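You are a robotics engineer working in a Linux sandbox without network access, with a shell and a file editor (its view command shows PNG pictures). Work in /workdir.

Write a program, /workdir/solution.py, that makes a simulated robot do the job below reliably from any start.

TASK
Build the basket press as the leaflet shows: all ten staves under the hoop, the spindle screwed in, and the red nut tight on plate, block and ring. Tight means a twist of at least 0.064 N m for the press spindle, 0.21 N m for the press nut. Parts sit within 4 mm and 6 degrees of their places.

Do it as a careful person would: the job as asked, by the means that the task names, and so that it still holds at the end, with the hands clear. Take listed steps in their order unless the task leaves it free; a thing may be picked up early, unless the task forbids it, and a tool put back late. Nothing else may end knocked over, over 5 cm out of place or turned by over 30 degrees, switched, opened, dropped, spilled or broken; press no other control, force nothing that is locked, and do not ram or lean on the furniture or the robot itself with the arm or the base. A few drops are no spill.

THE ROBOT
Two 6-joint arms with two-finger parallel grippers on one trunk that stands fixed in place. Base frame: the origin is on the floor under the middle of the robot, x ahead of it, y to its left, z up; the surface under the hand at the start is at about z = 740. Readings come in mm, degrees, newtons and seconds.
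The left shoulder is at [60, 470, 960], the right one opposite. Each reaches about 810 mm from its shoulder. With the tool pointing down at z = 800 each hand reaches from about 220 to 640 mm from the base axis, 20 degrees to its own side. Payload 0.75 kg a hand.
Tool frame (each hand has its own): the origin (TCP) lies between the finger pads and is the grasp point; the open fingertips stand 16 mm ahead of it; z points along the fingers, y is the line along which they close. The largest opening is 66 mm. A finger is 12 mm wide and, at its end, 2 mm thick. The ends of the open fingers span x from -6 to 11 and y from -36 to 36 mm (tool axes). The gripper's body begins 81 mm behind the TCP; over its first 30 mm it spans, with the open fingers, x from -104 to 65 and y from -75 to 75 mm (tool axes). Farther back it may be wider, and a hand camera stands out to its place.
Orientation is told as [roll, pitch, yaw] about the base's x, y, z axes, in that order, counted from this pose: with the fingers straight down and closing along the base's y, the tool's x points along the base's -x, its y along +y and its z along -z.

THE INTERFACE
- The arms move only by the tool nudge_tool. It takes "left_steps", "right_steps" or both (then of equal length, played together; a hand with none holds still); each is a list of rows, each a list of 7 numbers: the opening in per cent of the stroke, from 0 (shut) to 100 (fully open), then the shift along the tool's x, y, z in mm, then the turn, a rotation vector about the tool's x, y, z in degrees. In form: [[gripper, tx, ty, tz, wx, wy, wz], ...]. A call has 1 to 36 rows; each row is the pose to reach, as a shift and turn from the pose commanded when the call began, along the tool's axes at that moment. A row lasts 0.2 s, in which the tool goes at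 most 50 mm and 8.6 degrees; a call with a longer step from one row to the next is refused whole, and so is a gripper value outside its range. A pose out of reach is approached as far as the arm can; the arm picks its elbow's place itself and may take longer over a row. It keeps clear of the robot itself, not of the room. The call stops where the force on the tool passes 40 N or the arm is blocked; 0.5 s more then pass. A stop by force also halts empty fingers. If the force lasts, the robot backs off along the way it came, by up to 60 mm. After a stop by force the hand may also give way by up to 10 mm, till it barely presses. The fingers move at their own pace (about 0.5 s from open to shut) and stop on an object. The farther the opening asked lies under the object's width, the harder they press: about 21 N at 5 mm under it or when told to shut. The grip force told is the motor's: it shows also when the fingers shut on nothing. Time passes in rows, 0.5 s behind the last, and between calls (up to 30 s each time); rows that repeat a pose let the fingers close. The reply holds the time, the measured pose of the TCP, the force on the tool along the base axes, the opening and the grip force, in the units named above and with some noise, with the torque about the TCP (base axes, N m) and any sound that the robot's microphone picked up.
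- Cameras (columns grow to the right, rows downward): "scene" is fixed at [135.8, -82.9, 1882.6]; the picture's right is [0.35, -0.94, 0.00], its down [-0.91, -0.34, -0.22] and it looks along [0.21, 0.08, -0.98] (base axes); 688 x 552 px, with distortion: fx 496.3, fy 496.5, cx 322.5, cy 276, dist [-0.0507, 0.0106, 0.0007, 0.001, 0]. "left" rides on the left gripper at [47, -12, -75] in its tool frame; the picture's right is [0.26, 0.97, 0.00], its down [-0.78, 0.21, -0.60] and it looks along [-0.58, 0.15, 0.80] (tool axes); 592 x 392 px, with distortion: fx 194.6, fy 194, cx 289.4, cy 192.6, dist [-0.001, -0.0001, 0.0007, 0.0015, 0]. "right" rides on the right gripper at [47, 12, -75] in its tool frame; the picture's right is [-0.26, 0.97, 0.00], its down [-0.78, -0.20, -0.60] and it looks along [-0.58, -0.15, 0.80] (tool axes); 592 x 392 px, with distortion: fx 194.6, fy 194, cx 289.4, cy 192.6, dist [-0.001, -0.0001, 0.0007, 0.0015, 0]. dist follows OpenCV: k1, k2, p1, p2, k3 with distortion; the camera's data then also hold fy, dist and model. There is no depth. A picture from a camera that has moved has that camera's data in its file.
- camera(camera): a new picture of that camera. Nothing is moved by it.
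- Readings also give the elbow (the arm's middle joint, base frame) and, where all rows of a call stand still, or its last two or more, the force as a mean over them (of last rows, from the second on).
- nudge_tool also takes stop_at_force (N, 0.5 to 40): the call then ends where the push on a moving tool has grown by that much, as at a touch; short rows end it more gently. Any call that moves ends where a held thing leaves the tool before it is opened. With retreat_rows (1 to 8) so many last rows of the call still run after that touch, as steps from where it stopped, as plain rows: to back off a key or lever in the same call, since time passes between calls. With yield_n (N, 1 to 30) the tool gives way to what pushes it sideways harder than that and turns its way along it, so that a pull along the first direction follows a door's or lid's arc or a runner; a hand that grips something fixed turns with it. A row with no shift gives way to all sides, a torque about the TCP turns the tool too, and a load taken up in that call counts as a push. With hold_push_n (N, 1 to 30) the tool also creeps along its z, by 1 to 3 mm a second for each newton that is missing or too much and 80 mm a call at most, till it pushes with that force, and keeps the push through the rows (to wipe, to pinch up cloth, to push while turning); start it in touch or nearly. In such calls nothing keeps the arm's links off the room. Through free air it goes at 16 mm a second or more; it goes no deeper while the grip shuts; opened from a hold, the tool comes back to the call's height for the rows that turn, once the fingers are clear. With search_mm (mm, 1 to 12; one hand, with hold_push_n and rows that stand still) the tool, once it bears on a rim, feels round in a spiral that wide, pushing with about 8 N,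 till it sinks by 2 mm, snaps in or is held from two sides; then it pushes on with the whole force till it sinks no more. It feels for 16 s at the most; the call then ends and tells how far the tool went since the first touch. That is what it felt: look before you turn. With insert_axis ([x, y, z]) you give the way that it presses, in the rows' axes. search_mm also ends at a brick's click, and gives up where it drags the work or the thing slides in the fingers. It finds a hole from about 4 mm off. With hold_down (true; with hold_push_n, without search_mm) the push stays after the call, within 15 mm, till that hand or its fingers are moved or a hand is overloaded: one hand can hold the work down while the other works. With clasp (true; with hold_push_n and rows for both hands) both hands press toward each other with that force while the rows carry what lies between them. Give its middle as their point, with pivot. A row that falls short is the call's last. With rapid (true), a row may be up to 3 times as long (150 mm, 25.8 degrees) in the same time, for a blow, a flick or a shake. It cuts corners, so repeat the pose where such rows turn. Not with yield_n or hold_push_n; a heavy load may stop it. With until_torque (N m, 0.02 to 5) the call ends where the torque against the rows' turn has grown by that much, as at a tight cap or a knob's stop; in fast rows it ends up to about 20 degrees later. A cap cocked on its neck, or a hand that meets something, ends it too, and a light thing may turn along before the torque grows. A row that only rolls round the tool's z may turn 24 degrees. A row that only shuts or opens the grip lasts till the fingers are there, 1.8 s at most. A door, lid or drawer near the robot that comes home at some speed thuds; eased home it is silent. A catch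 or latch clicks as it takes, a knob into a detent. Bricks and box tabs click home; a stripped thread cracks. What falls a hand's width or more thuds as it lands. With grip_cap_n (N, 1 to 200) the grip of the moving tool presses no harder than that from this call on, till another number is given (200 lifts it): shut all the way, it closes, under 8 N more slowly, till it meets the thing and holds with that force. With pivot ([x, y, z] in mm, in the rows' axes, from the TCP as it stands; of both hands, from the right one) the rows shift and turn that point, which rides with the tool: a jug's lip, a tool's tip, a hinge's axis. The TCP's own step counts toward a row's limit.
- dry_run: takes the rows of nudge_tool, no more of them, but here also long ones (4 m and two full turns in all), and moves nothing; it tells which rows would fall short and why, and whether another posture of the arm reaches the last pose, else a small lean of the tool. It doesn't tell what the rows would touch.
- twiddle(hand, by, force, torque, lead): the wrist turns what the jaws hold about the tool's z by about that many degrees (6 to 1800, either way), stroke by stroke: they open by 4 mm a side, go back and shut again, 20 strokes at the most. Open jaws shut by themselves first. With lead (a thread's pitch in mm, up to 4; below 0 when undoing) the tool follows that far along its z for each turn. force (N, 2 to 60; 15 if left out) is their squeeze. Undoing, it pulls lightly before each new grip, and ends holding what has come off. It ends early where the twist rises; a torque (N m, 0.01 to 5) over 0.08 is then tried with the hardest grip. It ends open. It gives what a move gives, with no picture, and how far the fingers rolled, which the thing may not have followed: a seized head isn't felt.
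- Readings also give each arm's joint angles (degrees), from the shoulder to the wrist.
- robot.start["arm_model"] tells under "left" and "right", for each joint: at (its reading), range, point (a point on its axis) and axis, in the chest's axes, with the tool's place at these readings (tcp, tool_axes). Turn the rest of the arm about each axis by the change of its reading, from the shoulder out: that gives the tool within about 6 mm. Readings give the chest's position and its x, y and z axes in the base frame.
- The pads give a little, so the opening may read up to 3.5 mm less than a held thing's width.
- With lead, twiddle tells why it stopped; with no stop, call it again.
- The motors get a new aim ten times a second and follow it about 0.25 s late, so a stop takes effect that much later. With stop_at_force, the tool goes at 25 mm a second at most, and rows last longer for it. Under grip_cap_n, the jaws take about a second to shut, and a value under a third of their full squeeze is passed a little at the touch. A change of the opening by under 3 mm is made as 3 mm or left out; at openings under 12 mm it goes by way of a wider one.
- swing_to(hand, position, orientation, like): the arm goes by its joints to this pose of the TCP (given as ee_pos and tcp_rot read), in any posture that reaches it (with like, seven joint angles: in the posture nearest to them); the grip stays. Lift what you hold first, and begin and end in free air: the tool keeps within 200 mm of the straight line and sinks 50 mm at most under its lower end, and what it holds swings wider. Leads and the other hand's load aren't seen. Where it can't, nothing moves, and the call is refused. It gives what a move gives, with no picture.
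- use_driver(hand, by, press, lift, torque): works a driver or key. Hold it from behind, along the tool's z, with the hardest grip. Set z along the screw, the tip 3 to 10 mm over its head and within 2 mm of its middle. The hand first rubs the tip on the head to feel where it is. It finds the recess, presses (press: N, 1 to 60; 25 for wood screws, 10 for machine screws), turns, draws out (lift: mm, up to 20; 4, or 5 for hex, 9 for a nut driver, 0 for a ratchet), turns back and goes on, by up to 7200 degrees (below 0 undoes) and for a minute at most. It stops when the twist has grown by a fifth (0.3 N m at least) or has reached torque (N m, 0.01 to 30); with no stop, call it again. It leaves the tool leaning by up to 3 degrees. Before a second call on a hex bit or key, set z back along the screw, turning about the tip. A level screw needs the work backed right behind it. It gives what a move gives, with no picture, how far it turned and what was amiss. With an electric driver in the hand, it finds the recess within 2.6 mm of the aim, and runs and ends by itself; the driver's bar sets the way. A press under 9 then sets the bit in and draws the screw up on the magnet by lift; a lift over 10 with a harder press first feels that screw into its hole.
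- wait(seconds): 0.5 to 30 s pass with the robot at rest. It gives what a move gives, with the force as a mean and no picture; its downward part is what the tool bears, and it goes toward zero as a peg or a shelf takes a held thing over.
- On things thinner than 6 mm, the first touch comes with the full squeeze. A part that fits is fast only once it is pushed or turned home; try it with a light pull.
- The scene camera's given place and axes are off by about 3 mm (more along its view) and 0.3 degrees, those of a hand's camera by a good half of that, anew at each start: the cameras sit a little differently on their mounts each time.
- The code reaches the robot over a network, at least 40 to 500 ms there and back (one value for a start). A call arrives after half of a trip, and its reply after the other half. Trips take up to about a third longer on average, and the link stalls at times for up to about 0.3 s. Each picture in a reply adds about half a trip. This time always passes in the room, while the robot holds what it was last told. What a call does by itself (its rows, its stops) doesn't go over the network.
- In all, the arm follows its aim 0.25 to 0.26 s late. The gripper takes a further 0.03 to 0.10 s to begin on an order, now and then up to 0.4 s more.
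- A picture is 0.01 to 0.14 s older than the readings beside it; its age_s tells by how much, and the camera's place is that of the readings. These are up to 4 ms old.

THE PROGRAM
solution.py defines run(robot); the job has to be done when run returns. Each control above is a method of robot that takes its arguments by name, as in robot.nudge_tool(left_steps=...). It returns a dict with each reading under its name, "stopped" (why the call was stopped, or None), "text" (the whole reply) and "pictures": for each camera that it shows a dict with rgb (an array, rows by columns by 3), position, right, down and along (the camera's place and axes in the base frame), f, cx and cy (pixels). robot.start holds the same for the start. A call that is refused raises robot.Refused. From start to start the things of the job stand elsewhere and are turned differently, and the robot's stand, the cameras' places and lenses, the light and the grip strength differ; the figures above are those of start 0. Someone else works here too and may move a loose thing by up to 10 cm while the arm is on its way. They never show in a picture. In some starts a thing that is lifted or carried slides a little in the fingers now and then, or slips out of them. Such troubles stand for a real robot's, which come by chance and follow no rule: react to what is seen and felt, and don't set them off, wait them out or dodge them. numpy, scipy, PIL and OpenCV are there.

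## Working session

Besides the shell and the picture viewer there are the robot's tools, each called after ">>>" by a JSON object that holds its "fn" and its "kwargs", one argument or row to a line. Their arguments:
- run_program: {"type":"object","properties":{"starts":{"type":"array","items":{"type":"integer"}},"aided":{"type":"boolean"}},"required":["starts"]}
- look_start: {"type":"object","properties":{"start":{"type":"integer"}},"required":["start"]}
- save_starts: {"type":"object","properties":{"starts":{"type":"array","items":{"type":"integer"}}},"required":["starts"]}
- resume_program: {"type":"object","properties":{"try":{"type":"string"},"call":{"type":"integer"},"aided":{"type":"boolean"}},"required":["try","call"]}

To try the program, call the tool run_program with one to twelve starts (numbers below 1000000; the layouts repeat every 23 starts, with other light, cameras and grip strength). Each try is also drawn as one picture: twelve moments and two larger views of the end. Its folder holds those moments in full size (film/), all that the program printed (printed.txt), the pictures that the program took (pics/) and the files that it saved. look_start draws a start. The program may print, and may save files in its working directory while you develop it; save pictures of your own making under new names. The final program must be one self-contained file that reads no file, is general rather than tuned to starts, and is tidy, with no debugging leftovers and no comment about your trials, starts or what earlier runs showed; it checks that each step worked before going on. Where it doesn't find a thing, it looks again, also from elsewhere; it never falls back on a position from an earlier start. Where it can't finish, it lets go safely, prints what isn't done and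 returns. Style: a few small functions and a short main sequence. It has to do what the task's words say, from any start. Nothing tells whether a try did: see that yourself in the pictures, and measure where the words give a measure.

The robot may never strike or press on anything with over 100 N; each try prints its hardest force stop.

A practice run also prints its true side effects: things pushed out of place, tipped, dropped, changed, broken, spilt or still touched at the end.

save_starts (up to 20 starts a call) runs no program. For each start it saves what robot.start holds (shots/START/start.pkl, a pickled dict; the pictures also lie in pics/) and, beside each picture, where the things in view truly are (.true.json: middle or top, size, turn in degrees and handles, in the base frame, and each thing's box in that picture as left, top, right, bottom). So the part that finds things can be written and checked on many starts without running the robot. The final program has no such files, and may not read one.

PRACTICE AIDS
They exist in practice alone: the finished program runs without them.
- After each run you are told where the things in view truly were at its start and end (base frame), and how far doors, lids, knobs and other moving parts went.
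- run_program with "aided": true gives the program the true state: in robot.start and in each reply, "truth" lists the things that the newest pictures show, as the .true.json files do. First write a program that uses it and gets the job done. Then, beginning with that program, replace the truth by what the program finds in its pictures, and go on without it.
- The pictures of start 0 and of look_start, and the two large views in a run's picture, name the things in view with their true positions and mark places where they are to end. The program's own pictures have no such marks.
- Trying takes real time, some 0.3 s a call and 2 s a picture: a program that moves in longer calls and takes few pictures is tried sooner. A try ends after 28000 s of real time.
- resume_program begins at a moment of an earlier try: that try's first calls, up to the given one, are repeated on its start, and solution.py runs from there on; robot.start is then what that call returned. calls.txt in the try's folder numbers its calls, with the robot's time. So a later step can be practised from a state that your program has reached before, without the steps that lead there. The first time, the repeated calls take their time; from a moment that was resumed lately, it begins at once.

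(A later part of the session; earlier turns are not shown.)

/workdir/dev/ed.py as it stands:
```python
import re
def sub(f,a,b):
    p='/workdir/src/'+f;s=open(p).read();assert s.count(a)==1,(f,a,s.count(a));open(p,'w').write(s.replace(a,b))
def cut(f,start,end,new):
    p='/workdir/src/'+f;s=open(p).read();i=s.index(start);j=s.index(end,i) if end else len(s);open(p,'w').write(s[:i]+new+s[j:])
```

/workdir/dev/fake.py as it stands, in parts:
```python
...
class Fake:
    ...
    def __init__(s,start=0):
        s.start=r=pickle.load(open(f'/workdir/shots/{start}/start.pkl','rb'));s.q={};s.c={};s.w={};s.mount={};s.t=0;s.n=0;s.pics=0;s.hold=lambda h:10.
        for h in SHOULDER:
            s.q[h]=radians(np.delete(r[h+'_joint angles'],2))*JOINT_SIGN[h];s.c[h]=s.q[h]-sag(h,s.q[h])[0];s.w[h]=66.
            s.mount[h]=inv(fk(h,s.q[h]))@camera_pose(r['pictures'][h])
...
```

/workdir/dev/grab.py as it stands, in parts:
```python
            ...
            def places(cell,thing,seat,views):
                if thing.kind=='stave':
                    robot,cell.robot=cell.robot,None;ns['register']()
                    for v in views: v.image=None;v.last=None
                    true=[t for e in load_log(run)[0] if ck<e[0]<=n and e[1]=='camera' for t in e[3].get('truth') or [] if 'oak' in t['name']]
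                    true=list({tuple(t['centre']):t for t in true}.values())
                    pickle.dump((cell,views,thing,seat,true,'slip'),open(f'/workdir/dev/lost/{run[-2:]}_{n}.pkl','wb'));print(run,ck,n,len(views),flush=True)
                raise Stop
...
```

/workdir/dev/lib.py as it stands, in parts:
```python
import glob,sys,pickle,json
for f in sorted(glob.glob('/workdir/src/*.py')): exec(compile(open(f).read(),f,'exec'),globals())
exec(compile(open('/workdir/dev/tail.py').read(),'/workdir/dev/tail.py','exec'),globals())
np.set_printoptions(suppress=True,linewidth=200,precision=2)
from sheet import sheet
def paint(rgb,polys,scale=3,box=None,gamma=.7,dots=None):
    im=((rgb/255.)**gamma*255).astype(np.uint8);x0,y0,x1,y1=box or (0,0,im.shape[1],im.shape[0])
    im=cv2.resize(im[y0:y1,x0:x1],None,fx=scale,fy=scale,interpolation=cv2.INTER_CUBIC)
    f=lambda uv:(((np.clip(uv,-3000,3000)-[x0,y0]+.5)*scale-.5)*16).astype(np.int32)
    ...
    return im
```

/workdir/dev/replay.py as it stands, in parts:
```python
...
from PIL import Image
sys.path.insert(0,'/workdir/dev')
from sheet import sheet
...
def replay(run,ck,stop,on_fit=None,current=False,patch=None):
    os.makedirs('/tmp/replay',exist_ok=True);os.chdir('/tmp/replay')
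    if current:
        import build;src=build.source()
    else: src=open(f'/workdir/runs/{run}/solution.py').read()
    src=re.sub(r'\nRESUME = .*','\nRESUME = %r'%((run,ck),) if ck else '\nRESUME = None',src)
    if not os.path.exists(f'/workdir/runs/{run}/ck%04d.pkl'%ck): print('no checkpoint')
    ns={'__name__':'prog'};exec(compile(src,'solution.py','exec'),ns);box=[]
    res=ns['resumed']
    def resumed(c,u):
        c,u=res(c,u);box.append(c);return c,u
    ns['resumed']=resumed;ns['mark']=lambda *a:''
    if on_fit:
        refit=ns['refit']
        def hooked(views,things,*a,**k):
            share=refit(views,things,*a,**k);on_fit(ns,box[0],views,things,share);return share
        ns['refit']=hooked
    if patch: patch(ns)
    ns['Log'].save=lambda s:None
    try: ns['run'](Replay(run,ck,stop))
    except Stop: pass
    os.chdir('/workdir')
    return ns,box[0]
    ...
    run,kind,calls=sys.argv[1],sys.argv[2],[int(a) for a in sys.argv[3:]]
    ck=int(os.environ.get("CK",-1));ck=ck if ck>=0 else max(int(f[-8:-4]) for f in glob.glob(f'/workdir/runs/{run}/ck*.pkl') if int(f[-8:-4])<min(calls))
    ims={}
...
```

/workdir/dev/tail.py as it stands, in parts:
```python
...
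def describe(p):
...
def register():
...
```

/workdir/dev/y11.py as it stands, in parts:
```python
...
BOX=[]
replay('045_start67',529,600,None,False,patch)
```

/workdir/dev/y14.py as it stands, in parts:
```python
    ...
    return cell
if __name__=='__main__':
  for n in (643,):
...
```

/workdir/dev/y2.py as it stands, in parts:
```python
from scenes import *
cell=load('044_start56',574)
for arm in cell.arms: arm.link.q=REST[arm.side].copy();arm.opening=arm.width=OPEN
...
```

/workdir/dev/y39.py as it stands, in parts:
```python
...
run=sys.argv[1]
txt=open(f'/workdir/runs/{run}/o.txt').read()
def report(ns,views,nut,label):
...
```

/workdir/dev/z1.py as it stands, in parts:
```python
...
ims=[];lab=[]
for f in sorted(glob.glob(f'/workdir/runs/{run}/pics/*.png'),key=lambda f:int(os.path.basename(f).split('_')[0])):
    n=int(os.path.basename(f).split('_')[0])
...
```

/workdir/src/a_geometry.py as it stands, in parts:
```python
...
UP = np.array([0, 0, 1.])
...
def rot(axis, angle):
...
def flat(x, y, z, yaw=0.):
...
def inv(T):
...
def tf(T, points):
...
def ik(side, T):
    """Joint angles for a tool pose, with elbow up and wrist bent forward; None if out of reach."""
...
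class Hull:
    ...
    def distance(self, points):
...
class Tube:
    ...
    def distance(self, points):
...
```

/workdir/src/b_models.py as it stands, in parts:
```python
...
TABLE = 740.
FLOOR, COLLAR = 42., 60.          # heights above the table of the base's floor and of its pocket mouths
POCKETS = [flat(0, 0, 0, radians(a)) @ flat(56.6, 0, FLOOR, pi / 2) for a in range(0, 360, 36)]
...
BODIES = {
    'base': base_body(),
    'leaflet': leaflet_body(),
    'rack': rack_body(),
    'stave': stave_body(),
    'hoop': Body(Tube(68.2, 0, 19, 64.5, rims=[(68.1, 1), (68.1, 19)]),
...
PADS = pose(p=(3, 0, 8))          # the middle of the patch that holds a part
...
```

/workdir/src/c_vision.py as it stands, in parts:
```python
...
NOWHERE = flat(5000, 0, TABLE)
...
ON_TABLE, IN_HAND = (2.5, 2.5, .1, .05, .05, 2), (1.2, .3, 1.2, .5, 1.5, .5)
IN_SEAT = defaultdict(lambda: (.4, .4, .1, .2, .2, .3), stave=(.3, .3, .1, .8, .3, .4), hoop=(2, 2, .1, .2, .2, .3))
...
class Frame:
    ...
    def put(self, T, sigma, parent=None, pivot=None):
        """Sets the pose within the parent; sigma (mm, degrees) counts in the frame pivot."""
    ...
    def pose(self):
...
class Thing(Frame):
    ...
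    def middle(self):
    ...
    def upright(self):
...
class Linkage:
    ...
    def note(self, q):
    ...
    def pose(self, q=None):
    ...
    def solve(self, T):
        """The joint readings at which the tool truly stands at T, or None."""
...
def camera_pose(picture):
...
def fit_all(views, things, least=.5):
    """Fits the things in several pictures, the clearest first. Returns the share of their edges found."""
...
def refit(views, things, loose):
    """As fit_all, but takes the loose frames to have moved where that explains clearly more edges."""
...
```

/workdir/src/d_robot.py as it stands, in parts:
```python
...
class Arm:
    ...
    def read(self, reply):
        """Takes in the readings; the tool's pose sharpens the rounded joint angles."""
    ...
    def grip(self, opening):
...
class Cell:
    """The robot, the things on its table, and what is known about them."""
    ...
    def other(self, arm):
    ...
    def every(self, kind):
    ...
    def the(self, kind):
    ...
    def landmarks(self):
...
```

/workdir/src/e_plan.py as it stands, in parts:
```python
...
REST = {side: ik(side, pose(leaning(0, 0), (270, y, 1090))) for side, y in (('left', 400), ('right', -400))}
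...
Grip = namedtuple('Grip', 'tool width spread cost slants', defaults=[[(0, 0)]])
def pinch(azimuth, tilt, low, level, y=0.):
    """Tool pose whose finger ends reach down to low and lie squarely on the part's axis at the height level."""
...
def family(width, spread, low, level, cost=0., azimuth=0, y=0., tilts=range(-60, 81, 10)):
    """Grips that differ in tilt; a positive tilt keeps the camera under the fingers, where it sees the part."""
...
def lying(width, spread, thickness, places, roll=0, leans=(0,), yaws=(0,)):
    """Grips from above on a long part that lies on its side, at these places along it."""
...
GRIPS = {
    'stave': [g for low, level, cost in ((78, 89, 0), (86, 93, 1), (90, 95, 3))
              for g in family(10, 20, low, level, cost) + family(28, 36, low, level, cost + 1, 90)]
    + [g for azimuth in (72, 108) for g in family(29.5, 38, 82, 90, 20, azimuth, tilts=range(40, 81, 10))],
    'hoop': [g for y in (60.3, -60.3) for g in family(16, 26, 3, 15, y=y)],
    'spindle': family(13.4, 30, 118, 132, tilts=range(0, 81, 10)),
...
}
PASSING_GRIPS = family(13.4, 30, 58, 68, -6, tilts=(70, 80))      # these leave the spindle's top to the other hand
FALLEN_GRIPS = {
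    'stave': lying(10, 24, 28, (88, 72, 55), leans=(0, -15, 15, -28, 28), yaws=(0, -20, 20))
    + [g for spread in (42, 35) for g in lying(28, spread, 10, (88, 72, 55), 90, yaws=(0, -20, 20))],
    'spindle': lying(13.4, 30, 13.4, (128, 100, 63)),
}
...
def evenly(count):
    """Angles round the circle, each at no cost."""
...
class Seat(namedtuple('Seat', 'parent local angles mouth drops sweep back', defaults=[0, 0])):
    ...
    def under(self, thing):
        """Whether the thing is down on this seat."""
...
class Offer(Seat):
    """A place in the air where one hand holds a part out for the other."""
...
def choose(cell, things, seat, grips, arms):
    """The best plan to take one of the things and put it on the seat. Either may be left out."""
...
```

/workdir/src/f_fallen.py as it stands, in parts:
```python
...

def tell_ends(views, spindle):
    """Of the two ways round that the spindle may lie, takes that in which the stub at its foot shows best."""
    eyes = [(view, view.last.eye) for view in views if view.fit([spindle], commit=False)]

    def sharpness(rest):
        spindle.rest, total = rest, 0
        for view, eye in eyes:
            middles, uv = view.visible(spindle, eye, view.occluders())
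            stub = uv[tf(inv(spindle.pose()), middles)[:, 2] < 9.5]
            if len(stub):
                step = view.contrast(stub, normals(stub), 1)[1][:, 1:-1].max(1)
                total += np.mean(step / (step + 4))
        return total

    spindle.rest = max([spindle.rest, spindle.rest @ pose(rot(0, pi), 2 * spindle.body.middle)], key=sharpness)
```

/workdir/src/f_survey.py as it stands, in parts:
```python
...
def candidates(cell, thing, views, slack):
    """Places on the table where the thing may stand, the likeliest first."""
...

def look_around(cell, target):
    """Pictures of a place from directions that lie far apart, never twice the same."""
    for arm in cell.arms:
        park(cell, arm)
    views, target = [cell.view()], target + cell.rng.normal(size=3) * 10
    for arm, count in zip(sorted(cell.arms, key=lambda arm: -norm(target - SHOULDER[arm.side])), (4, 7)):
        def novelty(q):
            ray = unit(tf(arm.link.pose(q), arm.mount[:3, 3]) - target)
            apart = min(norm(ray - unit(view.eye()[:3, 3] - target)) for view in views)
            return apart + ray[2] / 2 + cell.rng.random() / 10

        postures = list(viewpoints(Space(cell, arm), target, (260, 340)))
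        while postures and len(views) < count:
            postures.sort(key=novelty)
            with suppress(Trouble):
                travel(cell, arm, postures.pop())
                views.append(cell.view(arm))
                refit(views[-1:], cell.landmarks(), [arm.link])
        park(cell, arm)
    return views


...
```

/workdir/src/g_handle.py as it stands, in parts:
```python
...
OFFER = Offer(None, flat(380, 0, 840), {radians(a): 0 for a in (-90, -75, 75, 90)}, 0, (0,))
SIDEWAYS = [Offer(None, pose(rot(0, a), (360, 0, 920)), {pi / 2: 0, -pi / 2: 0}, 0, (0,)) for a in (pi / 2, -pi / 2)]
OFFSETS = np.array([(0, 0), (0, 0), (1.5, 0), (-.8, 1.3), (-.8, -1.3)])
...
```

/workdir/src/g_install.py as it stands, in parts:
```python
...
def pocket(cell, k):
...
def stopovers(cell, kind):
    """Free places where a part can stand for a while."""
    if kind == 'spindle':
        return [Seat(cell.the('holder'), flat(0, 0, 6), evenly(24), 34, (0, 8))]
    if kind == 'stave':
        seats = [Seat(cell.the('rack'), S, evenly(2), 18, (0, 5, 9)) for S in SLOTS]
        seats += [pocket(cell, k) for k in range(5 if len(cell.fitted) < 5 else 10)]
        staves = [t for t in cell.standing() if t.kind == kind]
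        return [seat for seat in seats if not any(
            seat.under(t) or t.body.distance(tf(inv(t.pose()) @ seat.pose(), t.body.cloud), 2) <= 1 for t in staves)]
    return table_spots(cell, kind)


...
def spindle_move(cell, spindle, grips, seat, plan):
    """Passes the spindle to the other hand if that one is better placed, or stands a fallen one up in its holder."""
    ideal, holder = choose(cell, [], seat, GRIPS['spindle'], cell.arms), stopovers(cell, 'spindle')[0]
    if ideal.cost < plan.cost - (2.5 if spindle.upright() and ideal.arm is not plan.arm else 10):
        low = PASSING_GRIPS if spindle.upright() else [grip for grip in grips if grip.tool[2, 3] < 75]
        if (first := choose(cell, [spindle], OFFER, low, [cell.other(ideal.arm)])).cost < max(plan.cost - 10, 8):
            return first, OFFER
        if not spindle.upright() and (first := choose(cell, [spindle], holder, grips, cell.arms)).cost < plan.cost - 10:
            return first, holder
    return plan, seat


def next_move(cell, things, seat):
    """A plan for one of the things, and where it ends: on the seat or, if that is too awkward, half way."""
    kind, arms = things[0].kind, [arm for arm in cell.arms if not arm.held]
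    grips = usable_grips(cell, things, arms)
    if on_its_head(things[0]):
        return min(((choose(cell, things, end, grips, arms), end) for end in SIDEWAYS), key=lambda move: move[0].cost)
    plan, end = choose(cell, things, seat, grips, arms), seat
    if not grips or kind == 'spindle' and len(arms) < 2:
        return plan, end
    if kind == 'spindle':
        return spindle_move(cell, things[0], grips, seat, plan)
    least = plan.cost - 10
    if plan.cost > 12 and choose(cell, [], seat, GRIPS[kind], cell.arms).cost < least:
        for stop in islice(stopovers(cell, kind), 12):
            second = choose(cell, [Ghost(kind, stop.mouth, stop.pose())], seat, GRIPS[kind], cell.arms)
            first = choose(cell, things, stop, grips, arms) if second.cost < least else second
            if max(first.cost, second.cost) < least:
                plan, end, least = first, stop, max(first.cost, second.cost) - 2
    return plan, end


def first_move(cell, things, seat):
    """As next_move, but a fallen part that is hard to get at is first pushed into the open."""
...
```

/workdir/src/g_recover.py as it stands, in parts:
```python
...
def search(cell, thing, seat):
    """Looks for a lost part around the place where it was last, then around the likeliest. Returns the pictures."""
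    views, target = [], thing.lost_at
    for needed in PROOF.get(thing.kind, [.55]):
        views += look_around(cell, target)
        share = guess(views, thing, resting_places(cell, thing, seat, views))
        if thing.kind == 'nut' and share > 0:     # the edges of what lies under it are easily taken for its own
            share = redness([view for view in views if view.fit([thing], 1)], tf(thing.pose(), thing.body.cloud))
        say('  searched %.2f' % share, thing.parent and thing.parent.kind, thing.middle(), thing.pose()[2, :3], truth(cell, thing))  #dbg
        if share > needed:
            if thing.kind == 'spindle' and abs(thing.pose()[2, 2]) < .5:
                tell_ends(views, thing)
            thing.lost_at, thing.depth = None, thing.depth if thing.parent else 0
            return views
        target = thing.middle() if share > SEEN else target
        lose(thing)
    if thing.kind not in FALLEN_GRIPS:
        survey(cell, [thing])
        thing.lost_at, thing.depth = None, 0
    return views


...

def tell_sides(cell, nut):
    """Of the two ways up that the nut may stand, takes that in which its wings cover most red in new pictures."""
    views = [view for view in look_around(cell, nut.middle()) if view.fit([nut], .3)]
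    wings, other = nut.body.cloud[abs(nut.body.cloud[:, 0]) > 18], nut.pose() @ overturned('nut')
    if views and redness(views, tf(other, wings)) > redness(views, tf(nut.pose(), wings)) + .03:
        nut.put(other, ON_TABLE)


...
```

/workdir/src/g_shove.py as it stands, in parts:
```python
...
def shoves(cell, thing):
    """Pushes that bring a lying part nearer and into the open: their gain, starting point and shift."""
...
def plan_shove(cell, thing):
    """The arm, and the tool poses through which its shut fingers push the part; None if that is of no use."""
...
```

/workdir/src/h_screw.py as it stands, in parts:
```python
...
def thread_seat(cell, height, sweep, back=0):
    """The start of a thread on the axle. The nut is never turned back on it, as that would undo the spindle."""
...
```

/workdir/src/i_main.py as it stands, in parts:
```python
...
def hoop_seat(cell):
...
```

View /workdir/view/a.png

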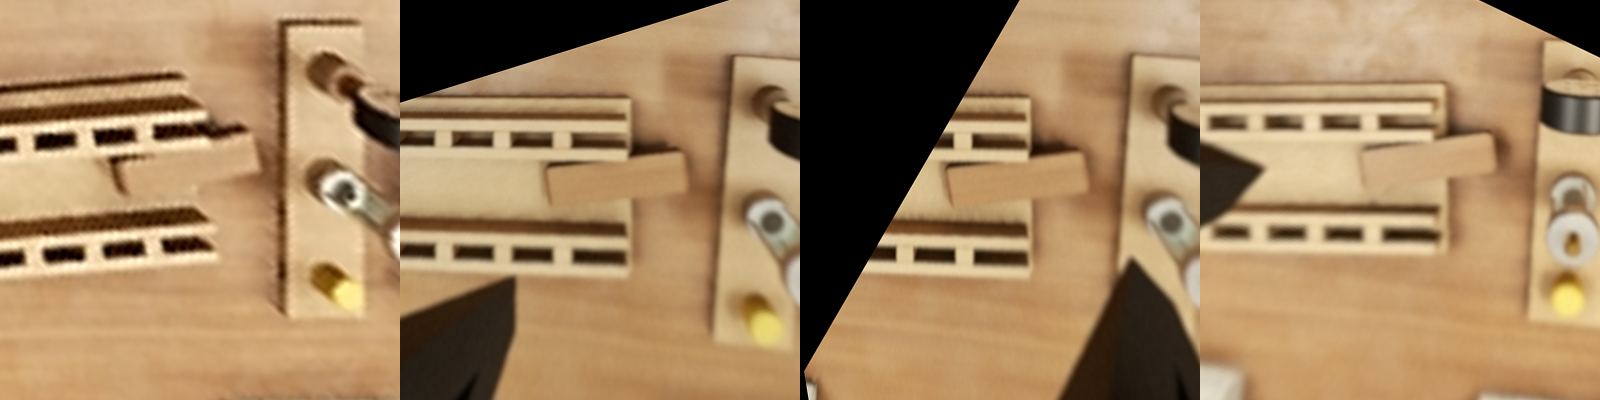

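```bash
cd /workdir && export OMP_NUM_THREADS=1 OPENBLAS_NUM_THREADS=1 && cat dev/scenes.py | head -40; cat > dev/z3.py <<'E'
import lib,time
from lib import *
lib.say=lambda *a:print(*a)
def load(run,ck):
    lib.register();cell=pickle.load(open(f'/workdir/runs/{run}/ck%04d.pkl'%ck,'rb'))
    for t in cell.things: t.body=BODIES[t.kind]
    for a in cell.arms: a.link.q=REST[a.side]
    return cell
def scene(x=528,y=413,h=103,rx=540,ry=307,ryaw=-88):
    cell=load('060_start137',523)
    cell.the('rack').put(flat(rx,ry,TABLE,radians(ryaw)),ON_TABLE)
    seat=pocket(cell,5)
    k=[k for k in range(10) if norm(pocket(cell,k).pose()[:2,3]-(499,1))<15][0];seat=pocket(cell,k)
    t=[t for t in cell.every('stave') if seat.under(t)][0];cell.fitted.remove(t)
    t.put(flat(x,y,755,radians(h))@pose(rot(1,pi/2)@rot(2,pi/2))@pose(p=-t.body.middle),ON_TABLE);t.depth=0
    return cell,t,seat,k
if __name__=='__main__':
    cell,t,seat,k=scene();print(k,t.pose(),t.body.high,cell.the('base').pose()[:3,3])
    rack=cell.the('rack');print('gap to rack',rack.body.distance(tf(inv(rack.pose())@t.pose(),t.body.cloud[t.body.cloud[:,2]>-1])+2*UP,5))
    t0=time.time()
    print('take',describe(choose(cell,[t],None,GRIPS['stave']+FALLEN_GRIPS['stave'],cell.arms)),time.time()-t0)
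    p,e=next_move(cell,[t],seat);print('move',describe(p),time.time()-t0)
    print([(round(g),s.round(),b.round()) for g,s,b in shoves(cell,t)])
    print('shove',plan_shove(cell,t) is not None,time.time()-t0)
    cell.fences=cell.fences[1:]
    print('no fence take',describe(choose(cell,[t],None,GRIPS['stave']+FALLEN_GRIPS['stave'],cell.arms)),time.time()-t0)
    p,e=next_move(cell,[t],seat);print('move',describe(p),time.time()-t0)
E
python3 dev/z3.py
```

```text
"random scenes with one fallen stave, built on checkpoints"
from lib import *
import lib,re
register()
RUNS=['037_start24','037_start25','037_start27','037_start28','037_start29','037_start32','037_start34','037_start35']
def load(run,n):
    cell=pickle.load(open('/workdir/runs/%s/ck%04d.pkl'%(run,n),'rb'))
    for t in cell.things: t.body=BODIES[t.kind]
    cell.robot=types.SimpleNamespace(start=pickle.load(open('/workdir/runs/%s/start.pkl'%run,'rb')),time=0,truth=[])
    return cell
def scene(seed):
    rng=np.random.default_rng(seed);run=RUNS[seed%len(RUNS)]
    marks=[(int(m[1]),int(m[2])) for l in open('/workdir/runs/%s/o.txt'%run) if (m:=re.match(r'\s*(\d+) POCKET (\d)',l))]
    n,k=marks[rng.integers(len(marks))];cell=load(run,n)
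    for arm in cell.arms: arm.link.q=REST[arm.side].copy();arm.opening=arm.width=OPEN
    free=[t for t in cell.every('stave') if t not in cell.fitted];thing=free[rng.integers(len(free))]
    a,b=thing.pose()[:3,3],pocket(cell,k).pose()[:3,3];others=[t for t in cell.things if t is not thing]
    while True:
        at=a+(b-a)*rng.uniform(0,1)+rng.normal(size=3)*65;edge=rng.random()<.35
        R=rot(2,rng.uniform(0,2*pi))@rot(1,pi/2)@rot(2,0 if edge else pi/2)
        floor=TABLE+10*(rng.random()<.3)
        T=pose(R,(at[0],at[1],floor+(14 if edge else 5)))@pose(p=(0,0,-50))
        d=[min(t.body.distance(tf(inv(t.pose())@T,thing.body.cloud),5),thing.body.distance(tf(inv(T)@t.pose(),t.body.cloud),5)) for t in others]
        rack=cell.the('rack');mid=tf(inv(rack.pose()),tf(T,(0,0,50)))
        if min(d)>-.8 and (floor==TABLE or abs(mid[0])<112 and abs(mid[1])<65) and at[0]<cell.the('leaflet').pose()[0,3]+10: break
    thing.put(T,ON_TABLE);thing.depth=0
    return cell,thing,pocket(cell,k),'%d %s/%d k%d %s%s (%.0f,%.0f) yaw %.0f'%(seed,run[-2:],n,k,'edge' if edge else 'flat','R'*int(floor>TABLE),*thing.middle()[:2],np.degrees(heading(T[:,2]))%180)
6 [[ -0.97  -0.    -0.22 539.25]
 [ -0.22  -0.     0.97 364.28]
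 [ -0.     1.     0.   755.  ]
 [  0.     0.     0.     1.  ]] [ 13.85   4.85 100.  ] [544.3   29.58 740.25]
gap to rack 2.1499999999999986
take NONE 6.421531438827515
move NONE 14.689033031463623
[(-4, array([516., 478., 754.]), array([  6., -46.,   0.])), (-10, array([516., 478., 754.]), array([ 11., -75.,   0.])), (-16, array([516., 478., 754.]), array([  15., -105.,    0.])), (-21, array([516., 478., 754.]), array([  19., -135.,    0.])), (-4, array([513., 477., 754.]), array([ 10., -45.,   0.])), (-12, array([513., 477., 754.]), array([ 17., -74.,   0.])), (-6, array([511., 477., 754.]), array([ 14., -44.,   0.])), (-7, array([508., 476., 754.]), array([ 18., -42.,   0.]))]
shove False 14.81673550605774
no fence take L0/w28/t70/z94 15.515312910079956
move L3/w28/t60/z95/d0 38.31238770484924
```

>>> {"fn": "save_starts", "kwargs": {
  "starts": [187,188]
}}

```text
shots/187: start.pkl, pics/000_scene.true.json, pics/000_right.true.json, pics/000_left.true.json
shots/188: start.pkl, pics/000_scene.true.json, pics/000_right.true.json, pics/000_left.true.json
```

```bash
cd /workdir && export OMP_NUM_THREADS=1 OPENBLAS_NUM_THREADS=1 && python3 - <<'E'
import sys,glob,os,json
sys.path.insert(0,'dev')
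from ed import *
sub('e_plan.py', """PASSING_GRIPS = family(13.4, 30, 58, 68, -6, tilts=(70, 80))      # these leave the spindle's top to the other hand
""", """PASSING_GRIPS = {                 # these leave the part's top to the other hand
    'spindle': family(13.4, 30, 58, 68, -6, tilts=(70, 80)),
    'stave': [g._replace(cost=g.cost + 30) for g in lying(10, 24, 28, [10]) + lying(28, 38, 10, [10], 90)],
    'nut': [Grip(pose(rot(0, roll), (-29, 0, 17.5)) @ pinch(azimuth, radians(t) * cos(azimuth), -5, 0), 10, 22, 0)
            for roll, azimuth, t in product((pi / 2, -pi / 2), (0, pi), (10, 20, 30))],
}
""")
sub('g_install.py', "low = PASSING_GRIPS if", "low = PASSING_GRIPS['spindle'] if")
sub('g_install.py', """    if not grips or kind == 'spindle' and len(arms) < 2:
        return plan, end
    if kind == 'spindle':
        return spindle_move(cell, things[0], grips, seat, plan)
    least = plan.cost - 10
    if plan.cost > 12 and choose(""", """    if kind == 'spindle':
        return spindle_move(cell, things[0], grips, seat, plan) if grips and len(arms) > 1 else (plan, end)
    least = plan.cost - 10
    if grips and plan.cost > 12 and choose(""")
sub('g_install.py', """                plan, end, least = first, stop, max(first.cost, second.cost) - 2
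    return plan, end
""", """                plan, end, least = first, stop, max(first.cost, second.cost) - 2
    if not plan.arm and len(arms) > 1 and not things[0].upright():
        return choose(cell, things[:1], OFFER, PASSING_GRIPS.get(kind, []), arms), OFFER
    return plan, end
""")
num=lambda f:int(os.path.basename(f).split('_')[0])
fs=sorted(glob.glob('runs/068_start187/pics/*.png'),key=num)
print([os.path.basename(f)[:-4].replace('_left','l').replace('_right','r').replace('_scene','S') for f in fs if 840<num(f)<1080 or 1350<num(f)<1440 or 1650<num(f)<1745])
E
cat > dev/z4.py <<'E'
from z3 import *
def hand_over(cell,t,seat,p):
    arm=p.arm;arm.link.q=arm.link.solve(p.give.poses[0]);arm.held=t;t.grip=p.grip;arm.opening=0;arm.width=p.grip.width
    t.put(inv(p.grip.tool),IN_HAND,arm.link,PADS)
    return next_move(cell,[t],seat)
cell,t,seat,k=scene();t0=time.time()
p,e=next_move(cell,[t],seat);print('stave',describe(p),e is OFFER,time.time()-t0)
if p.arm: p,e=hand_over(cell,t,seat,p);print(' then',describe(p),e is seat,time.time()-t0)
for x,y in ((400,50),(310,-150),(380,200)):
  for yaw in range(0,360,60):
    cell=load('060_start137',int(sys.argv[1]));t=cell.the('nut');seat=thread_seat(cell,132.5,46);t0=time.time()
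    t.put(flat(x,y,TABLE+15,radians(yaw))@pose(rot(0,pi/2))@pose(p=(0,0,-13)),ON_TABLE)
    p,e=next_move(cell,[t],seat);out=[describe(p),e is OFFER]
    if p.arm and e is OFFER: q,e=hand_over(cell,t,seat,p);out+=[round(np.degrees(p.give.choice[0])),describe(q),e is seat]
    print(x,y,yaw,*out,'%.0f'%(time.time()-t0),flush=True)
E
n=$(grep "STEP \['starting the nut" runs/060_start137/o.txt | awk '{print $1}'); timeout 200 python3 dev/z4.py $n
```

```text
['845l', '850S', '853r', '855r', '858r', '862l', '864l', '866l', '868S', '870l', '872l', '874l', '876l', '879r', '881r', '883r', '885r', '888l', '890S', '892r', '894r', '897r', '901l', '903l', '906l', '911r', '913r', '922r', '927l', '946S', '949l', '951l', '953l', '957r', '960r', '963r', '965S', '967l', '969l', '971l', '973l', '976r', '978r', '980r', '982r', '985r', '988l', '990S', '992l', '994l', '996l', '998l', '1001r', '1003r', '1005r', '1007r', '1010l', '1013l', '1015S', '1017l', '1020l', '1022l', '1025r', '1028r', '1031r', '1033S', '1035l', '1037l', '1039l', '1041l', '1044r', '1046r', '1048r', '1050r', '1053r', '1055S', '1057l', '1060l', '1062l', '1065r', '1068r', '1071r', '1076r', '1078r', '1353l', '1356l', '1358l', '1362r', '1365r', '1367r', '1369S', '1371l', '1373l', '1375l', '1377l', '1380r', '1382r', '1384r', '1386r', '1389l', '1392l', '1394S', '1396l', '1398l', '1400l', '1402l', '1405r', '1407r', '1409r', '1411r', '1414r', '1416S', '1418l', '1421l', '1423l', '1427r', '1430r', '1432r', '1437r', '1439r', '1651l', '1680S', '1683l', '1685l', '1687l', '1691r', '1694r', '1697r', '1699S', '1701l', '1703l', '1705l', '1707l', '1710r', '1712r', '1714r', '1716r', '1719r', '1721S', '1723l', '1726l', '1728l', '1732r', '1735r', '1738r', '1743r']
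stave L39/w28/t-60/z11/d0 True 11.17120885848999
 then R15/w28/t20/z108/d9 True 22.577216386795044
400 50 0 NONE True 1
400 50 60 NONE True 1
400 50 120 NONE True 1
400 50 180 R22/w10/t33/z18/d0 True 75 L1/w30/t30/z24/d0 True 2
400 50 240 NONE True 1
400 50 300 NONE True 1
310 -150 0 R18/w10/t33/z18/d0 True 75 L1/w30/t30/z24/d0 True 2
310 -150 60 R19/w10/t33/z18/d0 True 75 L1/w30/t30/z24/d0 True 2
310 -150 120 R18/w10/t33/z18/d0 True 75 L1/w30/t30/z24/d0 True 2
310 -150 180 NONE True 1
310 -150 240 NONE True 1
310 -150 300 R19/w10/t33/z18/d0 True 75 L1/w30/t30/z24/d0 True 2
380 200 0 NONE True 1
380 200 60 NONE True 1
380 200 120 NONE True 1
380 200 180 NONE True 1
380 200 240 NONE True 1
380 200 300 NONE True 1
```

```bash
cd /workdir && export OMP_NUM_THREADS=1 OPENBLAS_NUM_THREADS=1 && cat > dev/z5.py <<'E'
from z3 import *
from lib import pinch
def hand_over(cell,t,seat,p):
    arm=p.arm;arm.link.q=arm.link.solve(p.give.poses[0]);arm.held=t;t.grip=p.grip;arm.opening=0;arm.width=p.grip.width
    t.put(inv(p.grip.tool),IN_HAND,arm.link,PADS)
    return next_move(cell,[t],seat)
n=int(sys.argv[1]);cell=load('060_start137',n)
for z in (840,920,1000):
 for x in (380,440):
  for roll,az in product((pi/2,-pi/2),(0,pi)):
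    out=[]
    for t in (10,30,50):
        g=Grip(pose(rot(0, roll), (-29, 0, 17.5)) @ pinch(az, radians(t) * cos(az), -5, 0), 10, 22, 0)
        for arm in cell.arms:
            p=choose(cell,[],Offer(None,flat(x,0,z),evenly(24),0,(0,)),[g],[arm]);out.append('%s%.0f@%.0f'%(arm.side[0],p.cost,np.degrees(p.give.choice[0])) if p.arm else '-')
    print(z,x,round(roll,1),round(az),*out)
E
n=$(grep "STEP \['starting the nut" runs/060_start137/o.txt | awk '{print $1}'); timeout 200 python3 dev/z5.py $n
```

```text
840 380 1.6 0 l3@195 r2@30 l3@210 r2@45 l3@225 r3@60
840 380 1.6 3 l3@195 r2@30 l3@210 r2@45 l3@225 r3@60
840 380 -1.6 0 l3@345 r3@180 l3@330 r3@150 l2@300 r3@135
840 380 -1.6 3 l2@330 r3@180 l2@315 r3@150 l3@300 r3@135
840 440 1.6 0 l5@270 r3@15 l5@225 r3@30 l4@240 r3@60
840 440 1.6 3 l4@270 r3@15 l4@225 r3@30 l3@240 r3@60
840 440 -1.6 0 l4@0 r3@90 l3@330 r3@150 l3@315 r3@120
840 440 -1.6 3 l3@345 r3@90 l3@330 r3@150 l3@315 r3@120
920 380 1.6 0 l2@285 r2@45 l2@315 r2@60 l2@330 r2@75
920 380 1.6 3 l2@285 r2@45 l2@315 r2@60 l2@330 r2@75
920 380 -1.6 0 l2@315 r2@75 l2@300 r2@45 l2@285 r2@30
920 380 -1.6 3 l2@315 r2@75 l2@300 r2@60 l2@285 r2@30
920 440 1.6 0 l2@285 r2@30 l2@300 r2@45 l2@330 r2@75
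920 440 1.6 3 l2@285 r2@30 l2@300 r2@45 l2@225 r2@75
920 440 -1.6 0 l2@330 r2@75 l2@315 r2@60 l2@300 r2@30
920 440 -1.6 3 l2@330 r2@75 l2@315 r2@60 l2@285 r2@30
1000 380 1.6 0 l2@300 r2@45 l2@315 r2@75 l2@330 r2@90
1000 380 1.6 3 l2@165 r2@270 l2@180 r2@300 l2@195 r2@315
1000 380 -1.6 0 l2@315 r2@60 l1@285 r2@45 l1@270 r2@30
1000 380 -1.6 3 l2@90 r2@195 l2@60 r2@180 l2@45 r2@165
1000 440 1.6 0 l2@300 r2@45 l2@315 r2@60 l2@330 r2@75
1000 440 1.6 3 l2@180 r2@285 l2@195 r2@300 l2@210 r2@315
1000 440 -1.6 0 l2@315 r2@60 l2@300 r2@45 l2@285 r2@30
1000 440 -1.6 3 l2@75 r2@180 l2@60 r2@165 l2@45 r2@150
```

```bash
cd /workdir && export OMP_NUM_THREADS=1 OPENBLAS_NUM_THREADS=1 && cat > dev/z5.py <<'E'
from z3 import *
from lib import pinch
n=int(sys.argv[1]);cell=load('060_start137',n);nut=cell.the('nut');seat=thread_seat(cell,132.5,46);home=nut.pose()
for z,x,t in ((920,380,30),(880,380,30),(920,380,10)):
  for roll,az in product((pi/2,-pi/2),(0,pi)):
    g=Grip(pose(rot(0, roll), (-29, 0, 17.5)) @ pinch(az, radians(t) * cos(az), -5, 0), 10, 22, 0)
    for arm in cell.arms:
        out=[]
        for a in range(0,360,30):
            p=choose(cell,[],Offer(None,flat(x,0,z),{radians(a):0},0,(0,)),[g],[arm])
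            if p.cost>8: continue
            arm.link.q=arm.link.solve(p.give.poses[0]);arm.held=nut;nut.grip=g;arm.opening=0;arm.width=10
            nut.put(inv(g.tool),IN_HAND,arm.link,PADS)
            q=choose(cell,[nut],None,GRIPS['nut'],[cell.other(arm)]);out.append('%d:%.0f+%.0f'%(a,p.cost,q.cost))
            arm.link.q=REST[arm.side];arm.held=None;arm.opening=arm.width=66;nut.put(home,ON_TABLE)
        print(z,x,t,round(roll,1),round(az),arm.side[0],*out,flush=True)
E
n=$(grep "STEP \['starting the nut" runs/060_start137/o.txt | awk '{print $1}'); timeout 100 python3 dev/z5.py $n
```

```text
920 380 30 1.6 0 l 180:3+0 210:3+0 270:5+0 300:2+0
920 380 30 1.6 0 r 30:3+0 60:2+0 300:2+60 330:3+60
920 380 30 1.6 3 l 210:3+0 270:4+0 300:2+0
920 380 30 1.6 3 r 30:3+0 60:2+0 300:2+60 330:3+60
920 380 30 -1.6 0 l 30:3+60 60:2+60 300:2+0 330:3+0
920 380 30 -1.6 0 r 60:2+0 90:5+0 150:3+0 180:2+0
920 380 30 -1.6 3 l 30:4+60 60:2+60 300:2+0 330:3+0
920 380 30 -1.6 3 r 60:2+0 90:4+0 150:3+0 180:2+0
880 380 30 1.6 0 l 210:3+0 270:6+0 300:2+0
880 380 30 1.6 0 r 30:3+0 60:2+0 300:2+3 330:4+3
880 380 30 1.6 3 l 210:3+0 270:5+0 300:2+0
880 380 30 1.6 3 r 30:3+0 60:2+0 300:2+3 330:4+3
880 380 30 -1.6 0 l 30:3+3 60:2+3 330:3+0
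880 380 30 -1.6 0 r 60:2+0 90:5+0 150:3+0 180:4+0
880 380 30 -1.6 3 l 30:4+3 60:3+3 300:2+0 330:3+0
880 380 30 -1.6 3 r 60:2+0 90:5+0 150:3+0
920 380 10 1.6 0 l 180:2+0 270:3+0 300:2+1
920 380 10 1.6 0 r 0:7+9 30:2+0 60:6+0 270:6+60 300:3+60
920 380 10 1.6 3 l 180:2+0 270:2+0 300:2+0
920 380 10 1.6 3 r 0:6+9 30:2+0 60:7+0 270:4+60 300:3+60
920 380 10 -1.6 0 l 0:6+9 60:3+60 90:6+60 330:2+0
920 380 10 -1.6 0 r 60:2+1 90:2+0 180:2+0
920 380 10 -1.6 3 l 60:3+60 90:4+60 300:7+0 330:2+0
920 380 10 -1.6 3 r 60:3+0 90:2+0 180:2+0
```

```bash
cd /workdir && export OMP_NUM_THREADS=1 OPENBLAS_NUM_THREADS=1 && python3 - <<'E'
import sys
sys.path.insert(0,'dev')
from ed import *
sub('e_plan.py', """    'nut': [Grip(pose(rot(0, roll), (-29, 0, 17.5)) @ pinch(azimuth, radians(t) * cos(azimuth), -5, 0), 10, 22, 0)
            for roll, azimuth, t in product((pi / 2, -pi / 2), (0, pi), (10, 20, 30))],
""", """    'nut': [Grip(pose(rot(0, roll), (-28, 0, 17.5)) @ pinch(azimuth, radians(30) * cos(azimuth), -5, 0), 10, 22, azimuth)
            for roll, azimuth in product((pi / 2, -pi / 2), (0, pi))],
""")
sub('g_handle.py', """SIDEWAYS = """, """HIGH_OFFER = Offer(None, flat(380, 0, 880), evenly(12), 0, (0,))
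SIDEWAYS = """)
sub('g_install.py', """        return choose(cell, things[:1], OFFER, PASSING_GRIPS.get(kind, []), arms), OFFER
""", """        return choose(cell, things[:1], HIGH_OFFER, PASSING_GRIPS.get(kind, []), arms), HIGH_OFFER
""")
E
sed -i 's/e is OFFER/e is HIGH_OFFER/g' dev/z4.py; n=$(grep "STEP \['starting the nut" runs/060_start137/o.txt | awk '{print $1}'); timeout 200 python3 dev/z4.py $n
cat > dev/z6.py <<'E'
"views rebuilt from the pictures of a final-build run"
import lib,os,types
from lib import *
from PIL import Image
lib.say=lambda *a:None
def build(start,places,seated):
    st=pickle.load(open(f'/workdir/shots/{start}/start.pkl','rb'));cell=Cell(types.SimpleNamespace(start=st,time=0,truth=[]))
    for k,(x,y,a) in places.items(): cell.the(k).put(flat(x,y,TABLE,radians(a)),ON_TABLE if k!='base' else (1,1,.1,.05,.05,1))
    base=cell.the('base')
    for k,t in enumerate(cell.every('stave')): t.put(POCKETS[k],IN_SEAT['stave'],base)
    cell.the('hoop').put(hoop_seat(cell).local,IN_SEAT['hoop'],base)
    for k,h in (('spindle',-10),('plate',0),('block',88),('ring',110)):
        if k in seated: cell.the(k).put(flat(0,0,FLOOR+h),IN_SEAT[k],base)
    return cell
def view(cell,run,n):
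    f=glob.glob(f'/workdir/runs/{run}/pics/%03d_*.png'%n)[0];p=json.load(open(f[:-3]+'json'));p['rgb']=np.array(Image.open(f).convert('RGB'))
    name=f[:-4].split('_')[-1];p['tag']=(name,n);arm={a.side:a for a in cell.arms}.get(name)
    for a in cell.arms: a.link.note(ik(a.side,camera_pose(p)@inv(a.mount)) if a is arm else REST[a.side]);a.width=66
    v=cell.view(arm,p);refit([v],cell.landmarks(),[arm.link] if arm else []);return v
def numbers(run,lo,hi):
    return [n for n in sorted(int(os.path.basename(f).split('_')[0]) for f in glob.glob(f'/workdir/runs/{run}/pics/*.png')) if lo<=n<=hi]
if __name__=='__main__':
    from replay import overlay
    run='068_start187';cell=build(187,dict(base=(545,35,0),rack=(556.5,261,-98),holder=(558,-246,-119)),('spindle','plate','block','ring'))
    groups={'a':(890,906),'b':(1055,1071),'c':(1416,1432),'d':(1721,1738)};out={}
    for n in numbers(run,850,888): view(cell,run,n)
    for g,(lo,hi) in groups.items():
        views=[view(cell,run,n) for n in numbers(run,lo,hi)];nut=cell.the('nut')
        spot=next(candidates(cell,nut,views,8));nut.put(spot,(5,5,.2,.1,.1,4));print(g,spot[:2,3],'%.2f'%fit_all(views,[nut]),nut.pose()[:2,3]);lib.register()
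        cell.robot=None;pickle.dump((cell,views),open(f'/tmp/nut_187{g}.pkl','wb'));nut.put(NOWHERE,ON_TABLE)
E
python3 dev/z6.py; grep -n " red " runs/0[4-6]*/o.txt | cut -c1-200
```

```text
stave L38/w28/t-60/z11/d0 True 11.623198509216309
 then R12/w28/t30/z109/d9 True 22.88068437576294
400 50 0 L5/w10/t30/z18/d0 True 60 R4/w30/t-0/z21/d1 False 46
400 50 60 R6/w10/t30/z18/d0 True 60 L1/w30/t30/z24/d0 True 2
400 50 120 L17/w10/t33/z18/d0 True 300 R3/w30/t50/z23/d0 True 2
400 50 180 L6/w10/t30/z18/d0 True 300 R3/w30/t50/z23/d0 True 2
400 50 240 R7/w10/t30/z18/d0 True 60 L1/w30/t30/z24/d0 True 2
400 50 300 L17/w10/t-93/z18/d0 True 300 R3/w30/t50/z23/d0 True 3
310 -150 0 R7/w10/t30/z18/d0 True 60 L1/w30/t30/z24/d0 True 3
310 -150 60 R9/w10/t33/z18/d0 True 60 L1/w30/t30/z24/d0 True 2
310 -150 120 R5/w10/t30/z18/d0 True 60 L1/w30/t30/z24/d0 True 2
310 -150 180 R6/w10/t30/z18/d0 True 60 L1/w30/t30/z24/d0 True 3
310 -150 240 R9/w10/t-93/z18/d0 True 60 L1/w30/t30/z24/d0 True 2
310 -150 300 R5/w10/t30/z18/d0 True 60 L1/w30/t30/z24/d0 True 3
380 200 0 L6/w10/t30/z18/d0 True 60 R4/w30/t-0/z21/d1 False 42
380 200 60 L5/w10/t30/z18/d0 True 60 R4/w30/t-0/z21/d1 False 43
380 200 120 L14/w10/t33/z18/d0 True 300 R3/w30/t50/z23/d0 True 2
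380 200 180 L7/w10/t30/z18/d0 True 300 R3/w30/t50/z23/d0 True 3
a [420.  28.] 0.46 [417.93  27.68]
b [364. -64.] 0.49 [362.66 -65.93]
c [ 312. -140.] 0.50 [ 308.09 -141.21]
d [ 310. -142.] 0.44 [ 309.37 -140.7 ]
runs/054_start94/o.txt:17:1044   red 0.71/0.88 0.60/0.91 0.79/0.90 0.83/0.94 0.60/0.88 0.82/0.85 0.85/1.00
runs/055_start10/o.txt:109: 208   red (np.float64(0.6858974358974359), np.float64(0.8864468864468864)) TRUE [316. 149. 754.] yaw -159 tilt 180 (mine [ 3.8  6.1 -1. ])
runs/057_start114/o.txt:629: 864   red (np.float64(0.825091575091575), np.float64(0.7042124542124543)) 
runs/057_start117/o.txt:651: 906   red (np.float64(0.842948717948718), np.float64(0.8194444444444444)) 
runs/060_start138/o.txt:647: 888   red (np.float64(0.8882783882783882), np.float64(0.86996336996337)) 
runs/066_start112/o.txt:118: 239   red (np.float64(0.8461538461538461), np.float64(0.8021978021978022)) TRUE [335.  93. 753.] yaw -104 tilt 0 (mine [-1.6  2.4  0.1])
runs/066_start120/o.txt:112: 222   red (np.float64(0.923992673992674), np.float64(0.9084249084249084)) TRUE [714. 250. 753.] yaw -60 tilt 0 (mine [-2.4 -1.7 -0.1])
runs/066_start120/o.txt:131: 274   red (np.float64(0.9194139194139194), np.float64(0.8956043956043956)) TRUE [714. 250. 753.] yaw -60 tilt 0 (mine [-2.2 -2.3 -0.1])
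runs/066_start120/o.txt:150: 327   red (np.float64(0.9258241758241759), np.float64(0.913003663003663)) TRUE [714. 250. 753.] yaw -60 tilt 0 (mine [-2.  -2.2 -0.1])
runs/066_start120/o.txt:160: 346   red (np.float64(0.9404761904761905), np.float64(0.9304029304029304)) TRUE [714. 250. 753.] yaw -60 tilt 0 (mine [-1.9 -2.3 -0.2])
runs/066_start120/o.txt:170: 365   red (np.float64(0.9358974358974359), np.float64(0.9065934065934066)) TRUE [714. 250. 753.] yaw -60 tilt 0 (mine [-1.9 -2.3 -0.2])
runs/066_start122/o.txt:147: 284   red (np.float64(0.8489010989010989), np.float64(0.6840659340659341)) TRUE [352. 146. 753.] yaw -121 tilt 0 (mine [ 4.  -0.1 -0.1])
runs/067_start148/o.txt:726:1048   red (np.float64(0.8435897435897436), np.float64(0.8166666666666667)) TRUE [233. 198. 753.] yaw -177 tilt 0 (mine [ 4.5  5.  -0. ])
runs/067_start152/o.txt:703: 968   red (np.float64(0.8836996336996337), np.float64(0.8589743589743589)) TRUE [338. 236. 753.] yaw 166 tilt 0 (mine [ 1.2 -0.5 -0.2])
```

```bash
cd /workdir && export OMP_NUM_THREADS=1 OPENBLAS_NUM_THREADS=1 && cat > dev/z7.py <<'E'
import sys,re
sys.path.insert(0,'/workdir/dev')
from replay import *
def grab(run,call,what):
    ck=max(int(f[-8:-4]) for f in glob.glob(f'/workdir/runs/{run}/ck*.pkl') if int(f[-8:-4])<call-5)
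    def dump(ns,cell,views):
        cell.robot=None;ns['register']();pickle.dump((cell,views),open(f'/tmp/{what}_{run}.pkl','wb'));print('saved',run,what,len(views),flush=True);raise Stop
    def patch(ns):
        if what=='nut':
            ns['tell_sides']=lambda cell,nut:dump(ns,cell,ns['look_around'](cell,nut.middle()))
        else:
            search=ns['search']
            def hooked(cell,*a):
                ns['tell_ends']=lambda views,s:dump(ns,cell,views)
                return search(cell,*a)
            ns['search']=hooked
    try: replay(run,ck,call+2,patch=patch)
    except Exception as e: print(run,'failed',repr(e))
for run,call in (('055_start10',208),('057_start114',864),('057_start117',906),('060_start138',888),('067_start148',1048),('067_start152',968)): grab(run,call,'nut')
for run in ('044_start56','045_start62','045_start67','057_start121','059_start131','066_start122'):
    L=open(f'/workdir/runs/{run}/o.txt').read().split('\n')
    calls=[int(b.split()[0]) for a,b in zip(L,L[1:]) if 'guess spindle' in a and 'searched' in b and 'None' in b];print(run,calls)
    grab(run,calls[1] if len(calls)>1 and calls[1]-calls[0]<25 else calls[0],'spindle')
E
time timeout 400 python3 dev/z7.py 2>&1 | tail -30; for r in 044_start56 045_start62 045_start67 057_start121 059_start131 066_start122; do echo $r; grep "searched\|TROUBLE.*spindle\|STEP \['screwing" runs/$r/o.txt | cut -c1-150 | tail -8; done
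```

```text
saved 055_start10 nut 7
saved 057_start114 nut 7
saved 057_start117 nut 7
saved 060_start138 nut 7
saved 067_start148 nut 7
saved 067_start152 nut 7
044_start56 [498, 515, 554, 574]
045_start62 [792, 807, 839, 855]
saved 045_start62 spindle 14
044_start56
 515   searched 0.62 None [477.9 -63.1 746.6] [ 1. -0.  0.] 
 554   searched 0.65 None [ 355.9 -204.8  747. ] [-0.  1.  0.] 
 574   searched 0.66 None [ 347.5 -196.5  746.7] [ 1. -0.  0.] 
 574 TROUBLE neither hand can bring the spindle to its place t=1420 cpu=286
 577 TROUBLE neither hand can bring the spindle to its place t=1457 cpu=291
 581 TROUBLE neither hand can bring the spindle to its place t=1475 cpu=296
 585 TROUBLE neither hand can bring the spindle to its place t=1492 cpu=301
 589 TROUBLE neither hand can bring the spindle to its place t=1510 cpu=306
045_start62
 792   searched 0.63 None [264.9 -31.3 746.9] [ 1.  0. -0.] TRUE [267. -29. 747.] yaw 107 tilt 90 (mine [-2.1 -2.3 -0.1])
 807   searched 0.67 None [271.5 -29.3 746.7] [ 1. -0. -0.] TRUE [267. -29. 747.] yaw 107 tilt 90 (mine [ 4.5 -0.3 -0.3])
 819 TROUBLE the spindle slipped from the fingers t=1624 cpu=246
 839   searched 0.66 None [269.8 -27.4 746.7] [ 0. -1. -0.] TRUE [263. -28. 747.] yaw 107 tilt 90 (mine [ 6.8  0.6 -0.3])
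 855   searched 0.61 None [269.8 -27.6 746.8] [ 0. -1. -0.] TRUE [263. -28. 747.] yaw 107 tilt 90 (mine [ 6.8  0.4 -0.2])
 932 STEP ['screwing the spindle in'] t=1937 cpu=322
045_start67
 635   searched 0.48 None [ 580.  -137.6  871.7] [ 0.4 -0.   0.9] TRUE [ 568. -148.  843.] yaw -93 tilt 24 (mine [12.  10.4 28.7])
 635 TROUBLE neither hand can bring the spindle to its place t=1360 cpu=343
 652   searched 0.36 base [ 547.5 -160.9  854.5] [ 0. -0.  1.] TRUE [ 568. -148.  843.] yaw -93 tilt 24 (mine [-20.5 -12.9  11.5])
 668   searched 0.36 base [ 547.6 -161.4  854.6] [ 0. -0.  1.] TRUE [ 568. -148.  843.] yaw -93 tilt 24 (mine [-20.4 -13.4  11.6])
 668 TROUBLE neither hand can bring the spindle to its place t=1522 cpu=415
 685   searched 0.38 None [534.7  28.2 851.7] [-0.  -0.8  0.6] TRUE [ 568. -148.  843.] yaw -93 tilt 24 (mine [-33.3 176.2   8.7])
 704   searched 0.30 base [ 547.6 -161.6  854.6] [ 0. -0.  1.] TRUE [ 568. -148.  843.] yaw -93 tilt 24 (mine [-20.4 -13.6  11.6])
 704 TROUBLE neither hand can bring the spindle to its place t=1700 cpu=484
057_start121
 595   searched 0.76 None [373.9   1.4 818.4] [-0.  0. -1.] 
 595 TROUBLE neither hand can bring the spindle to its place t=1128 cpu=216
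 598 TROUBLE neither hand can bring the spindle to its place t=1155 cpu=218
 603 TROUBLE neither hand can bring the spindle to its place t=1174 cpu=220
 608 TROUBLE neither hand can bring the spindle to its place t=1193 cpu=222
 613 TROUBLE neither hand can bring the spindle to its place t=1212 cpu=224
059_start131
 771 TROUBLE the spindle slipped from the fingers t=1395 cpu=250
 793   searched 0.52 None [ 542.7 -215.5  746.9] [ 1. -0.  0.] 
 813   searched 0.58 None [ 542.7 -215.4  746.9] [ 1. -0.  0.] 
 918 STEP ['screwing the spindle in'] t=1789 cpu=380
066_start122
  61 TROUBLE the spindle slipped from the fingers t=214 cpu=47
  81   searched 0.62 None [316.7  52.3 746.8] [ 1. -0. -0.] TRUE [313.  54. 747.] yaw -156 tilt 90 (mine [ 3.7 -1.7 -0.2])
 145 STEP ['screwing the spindle in'] t=437 cpu=87
real	6m40.013s
user	6m37.874s
sys	0m2.906s
```

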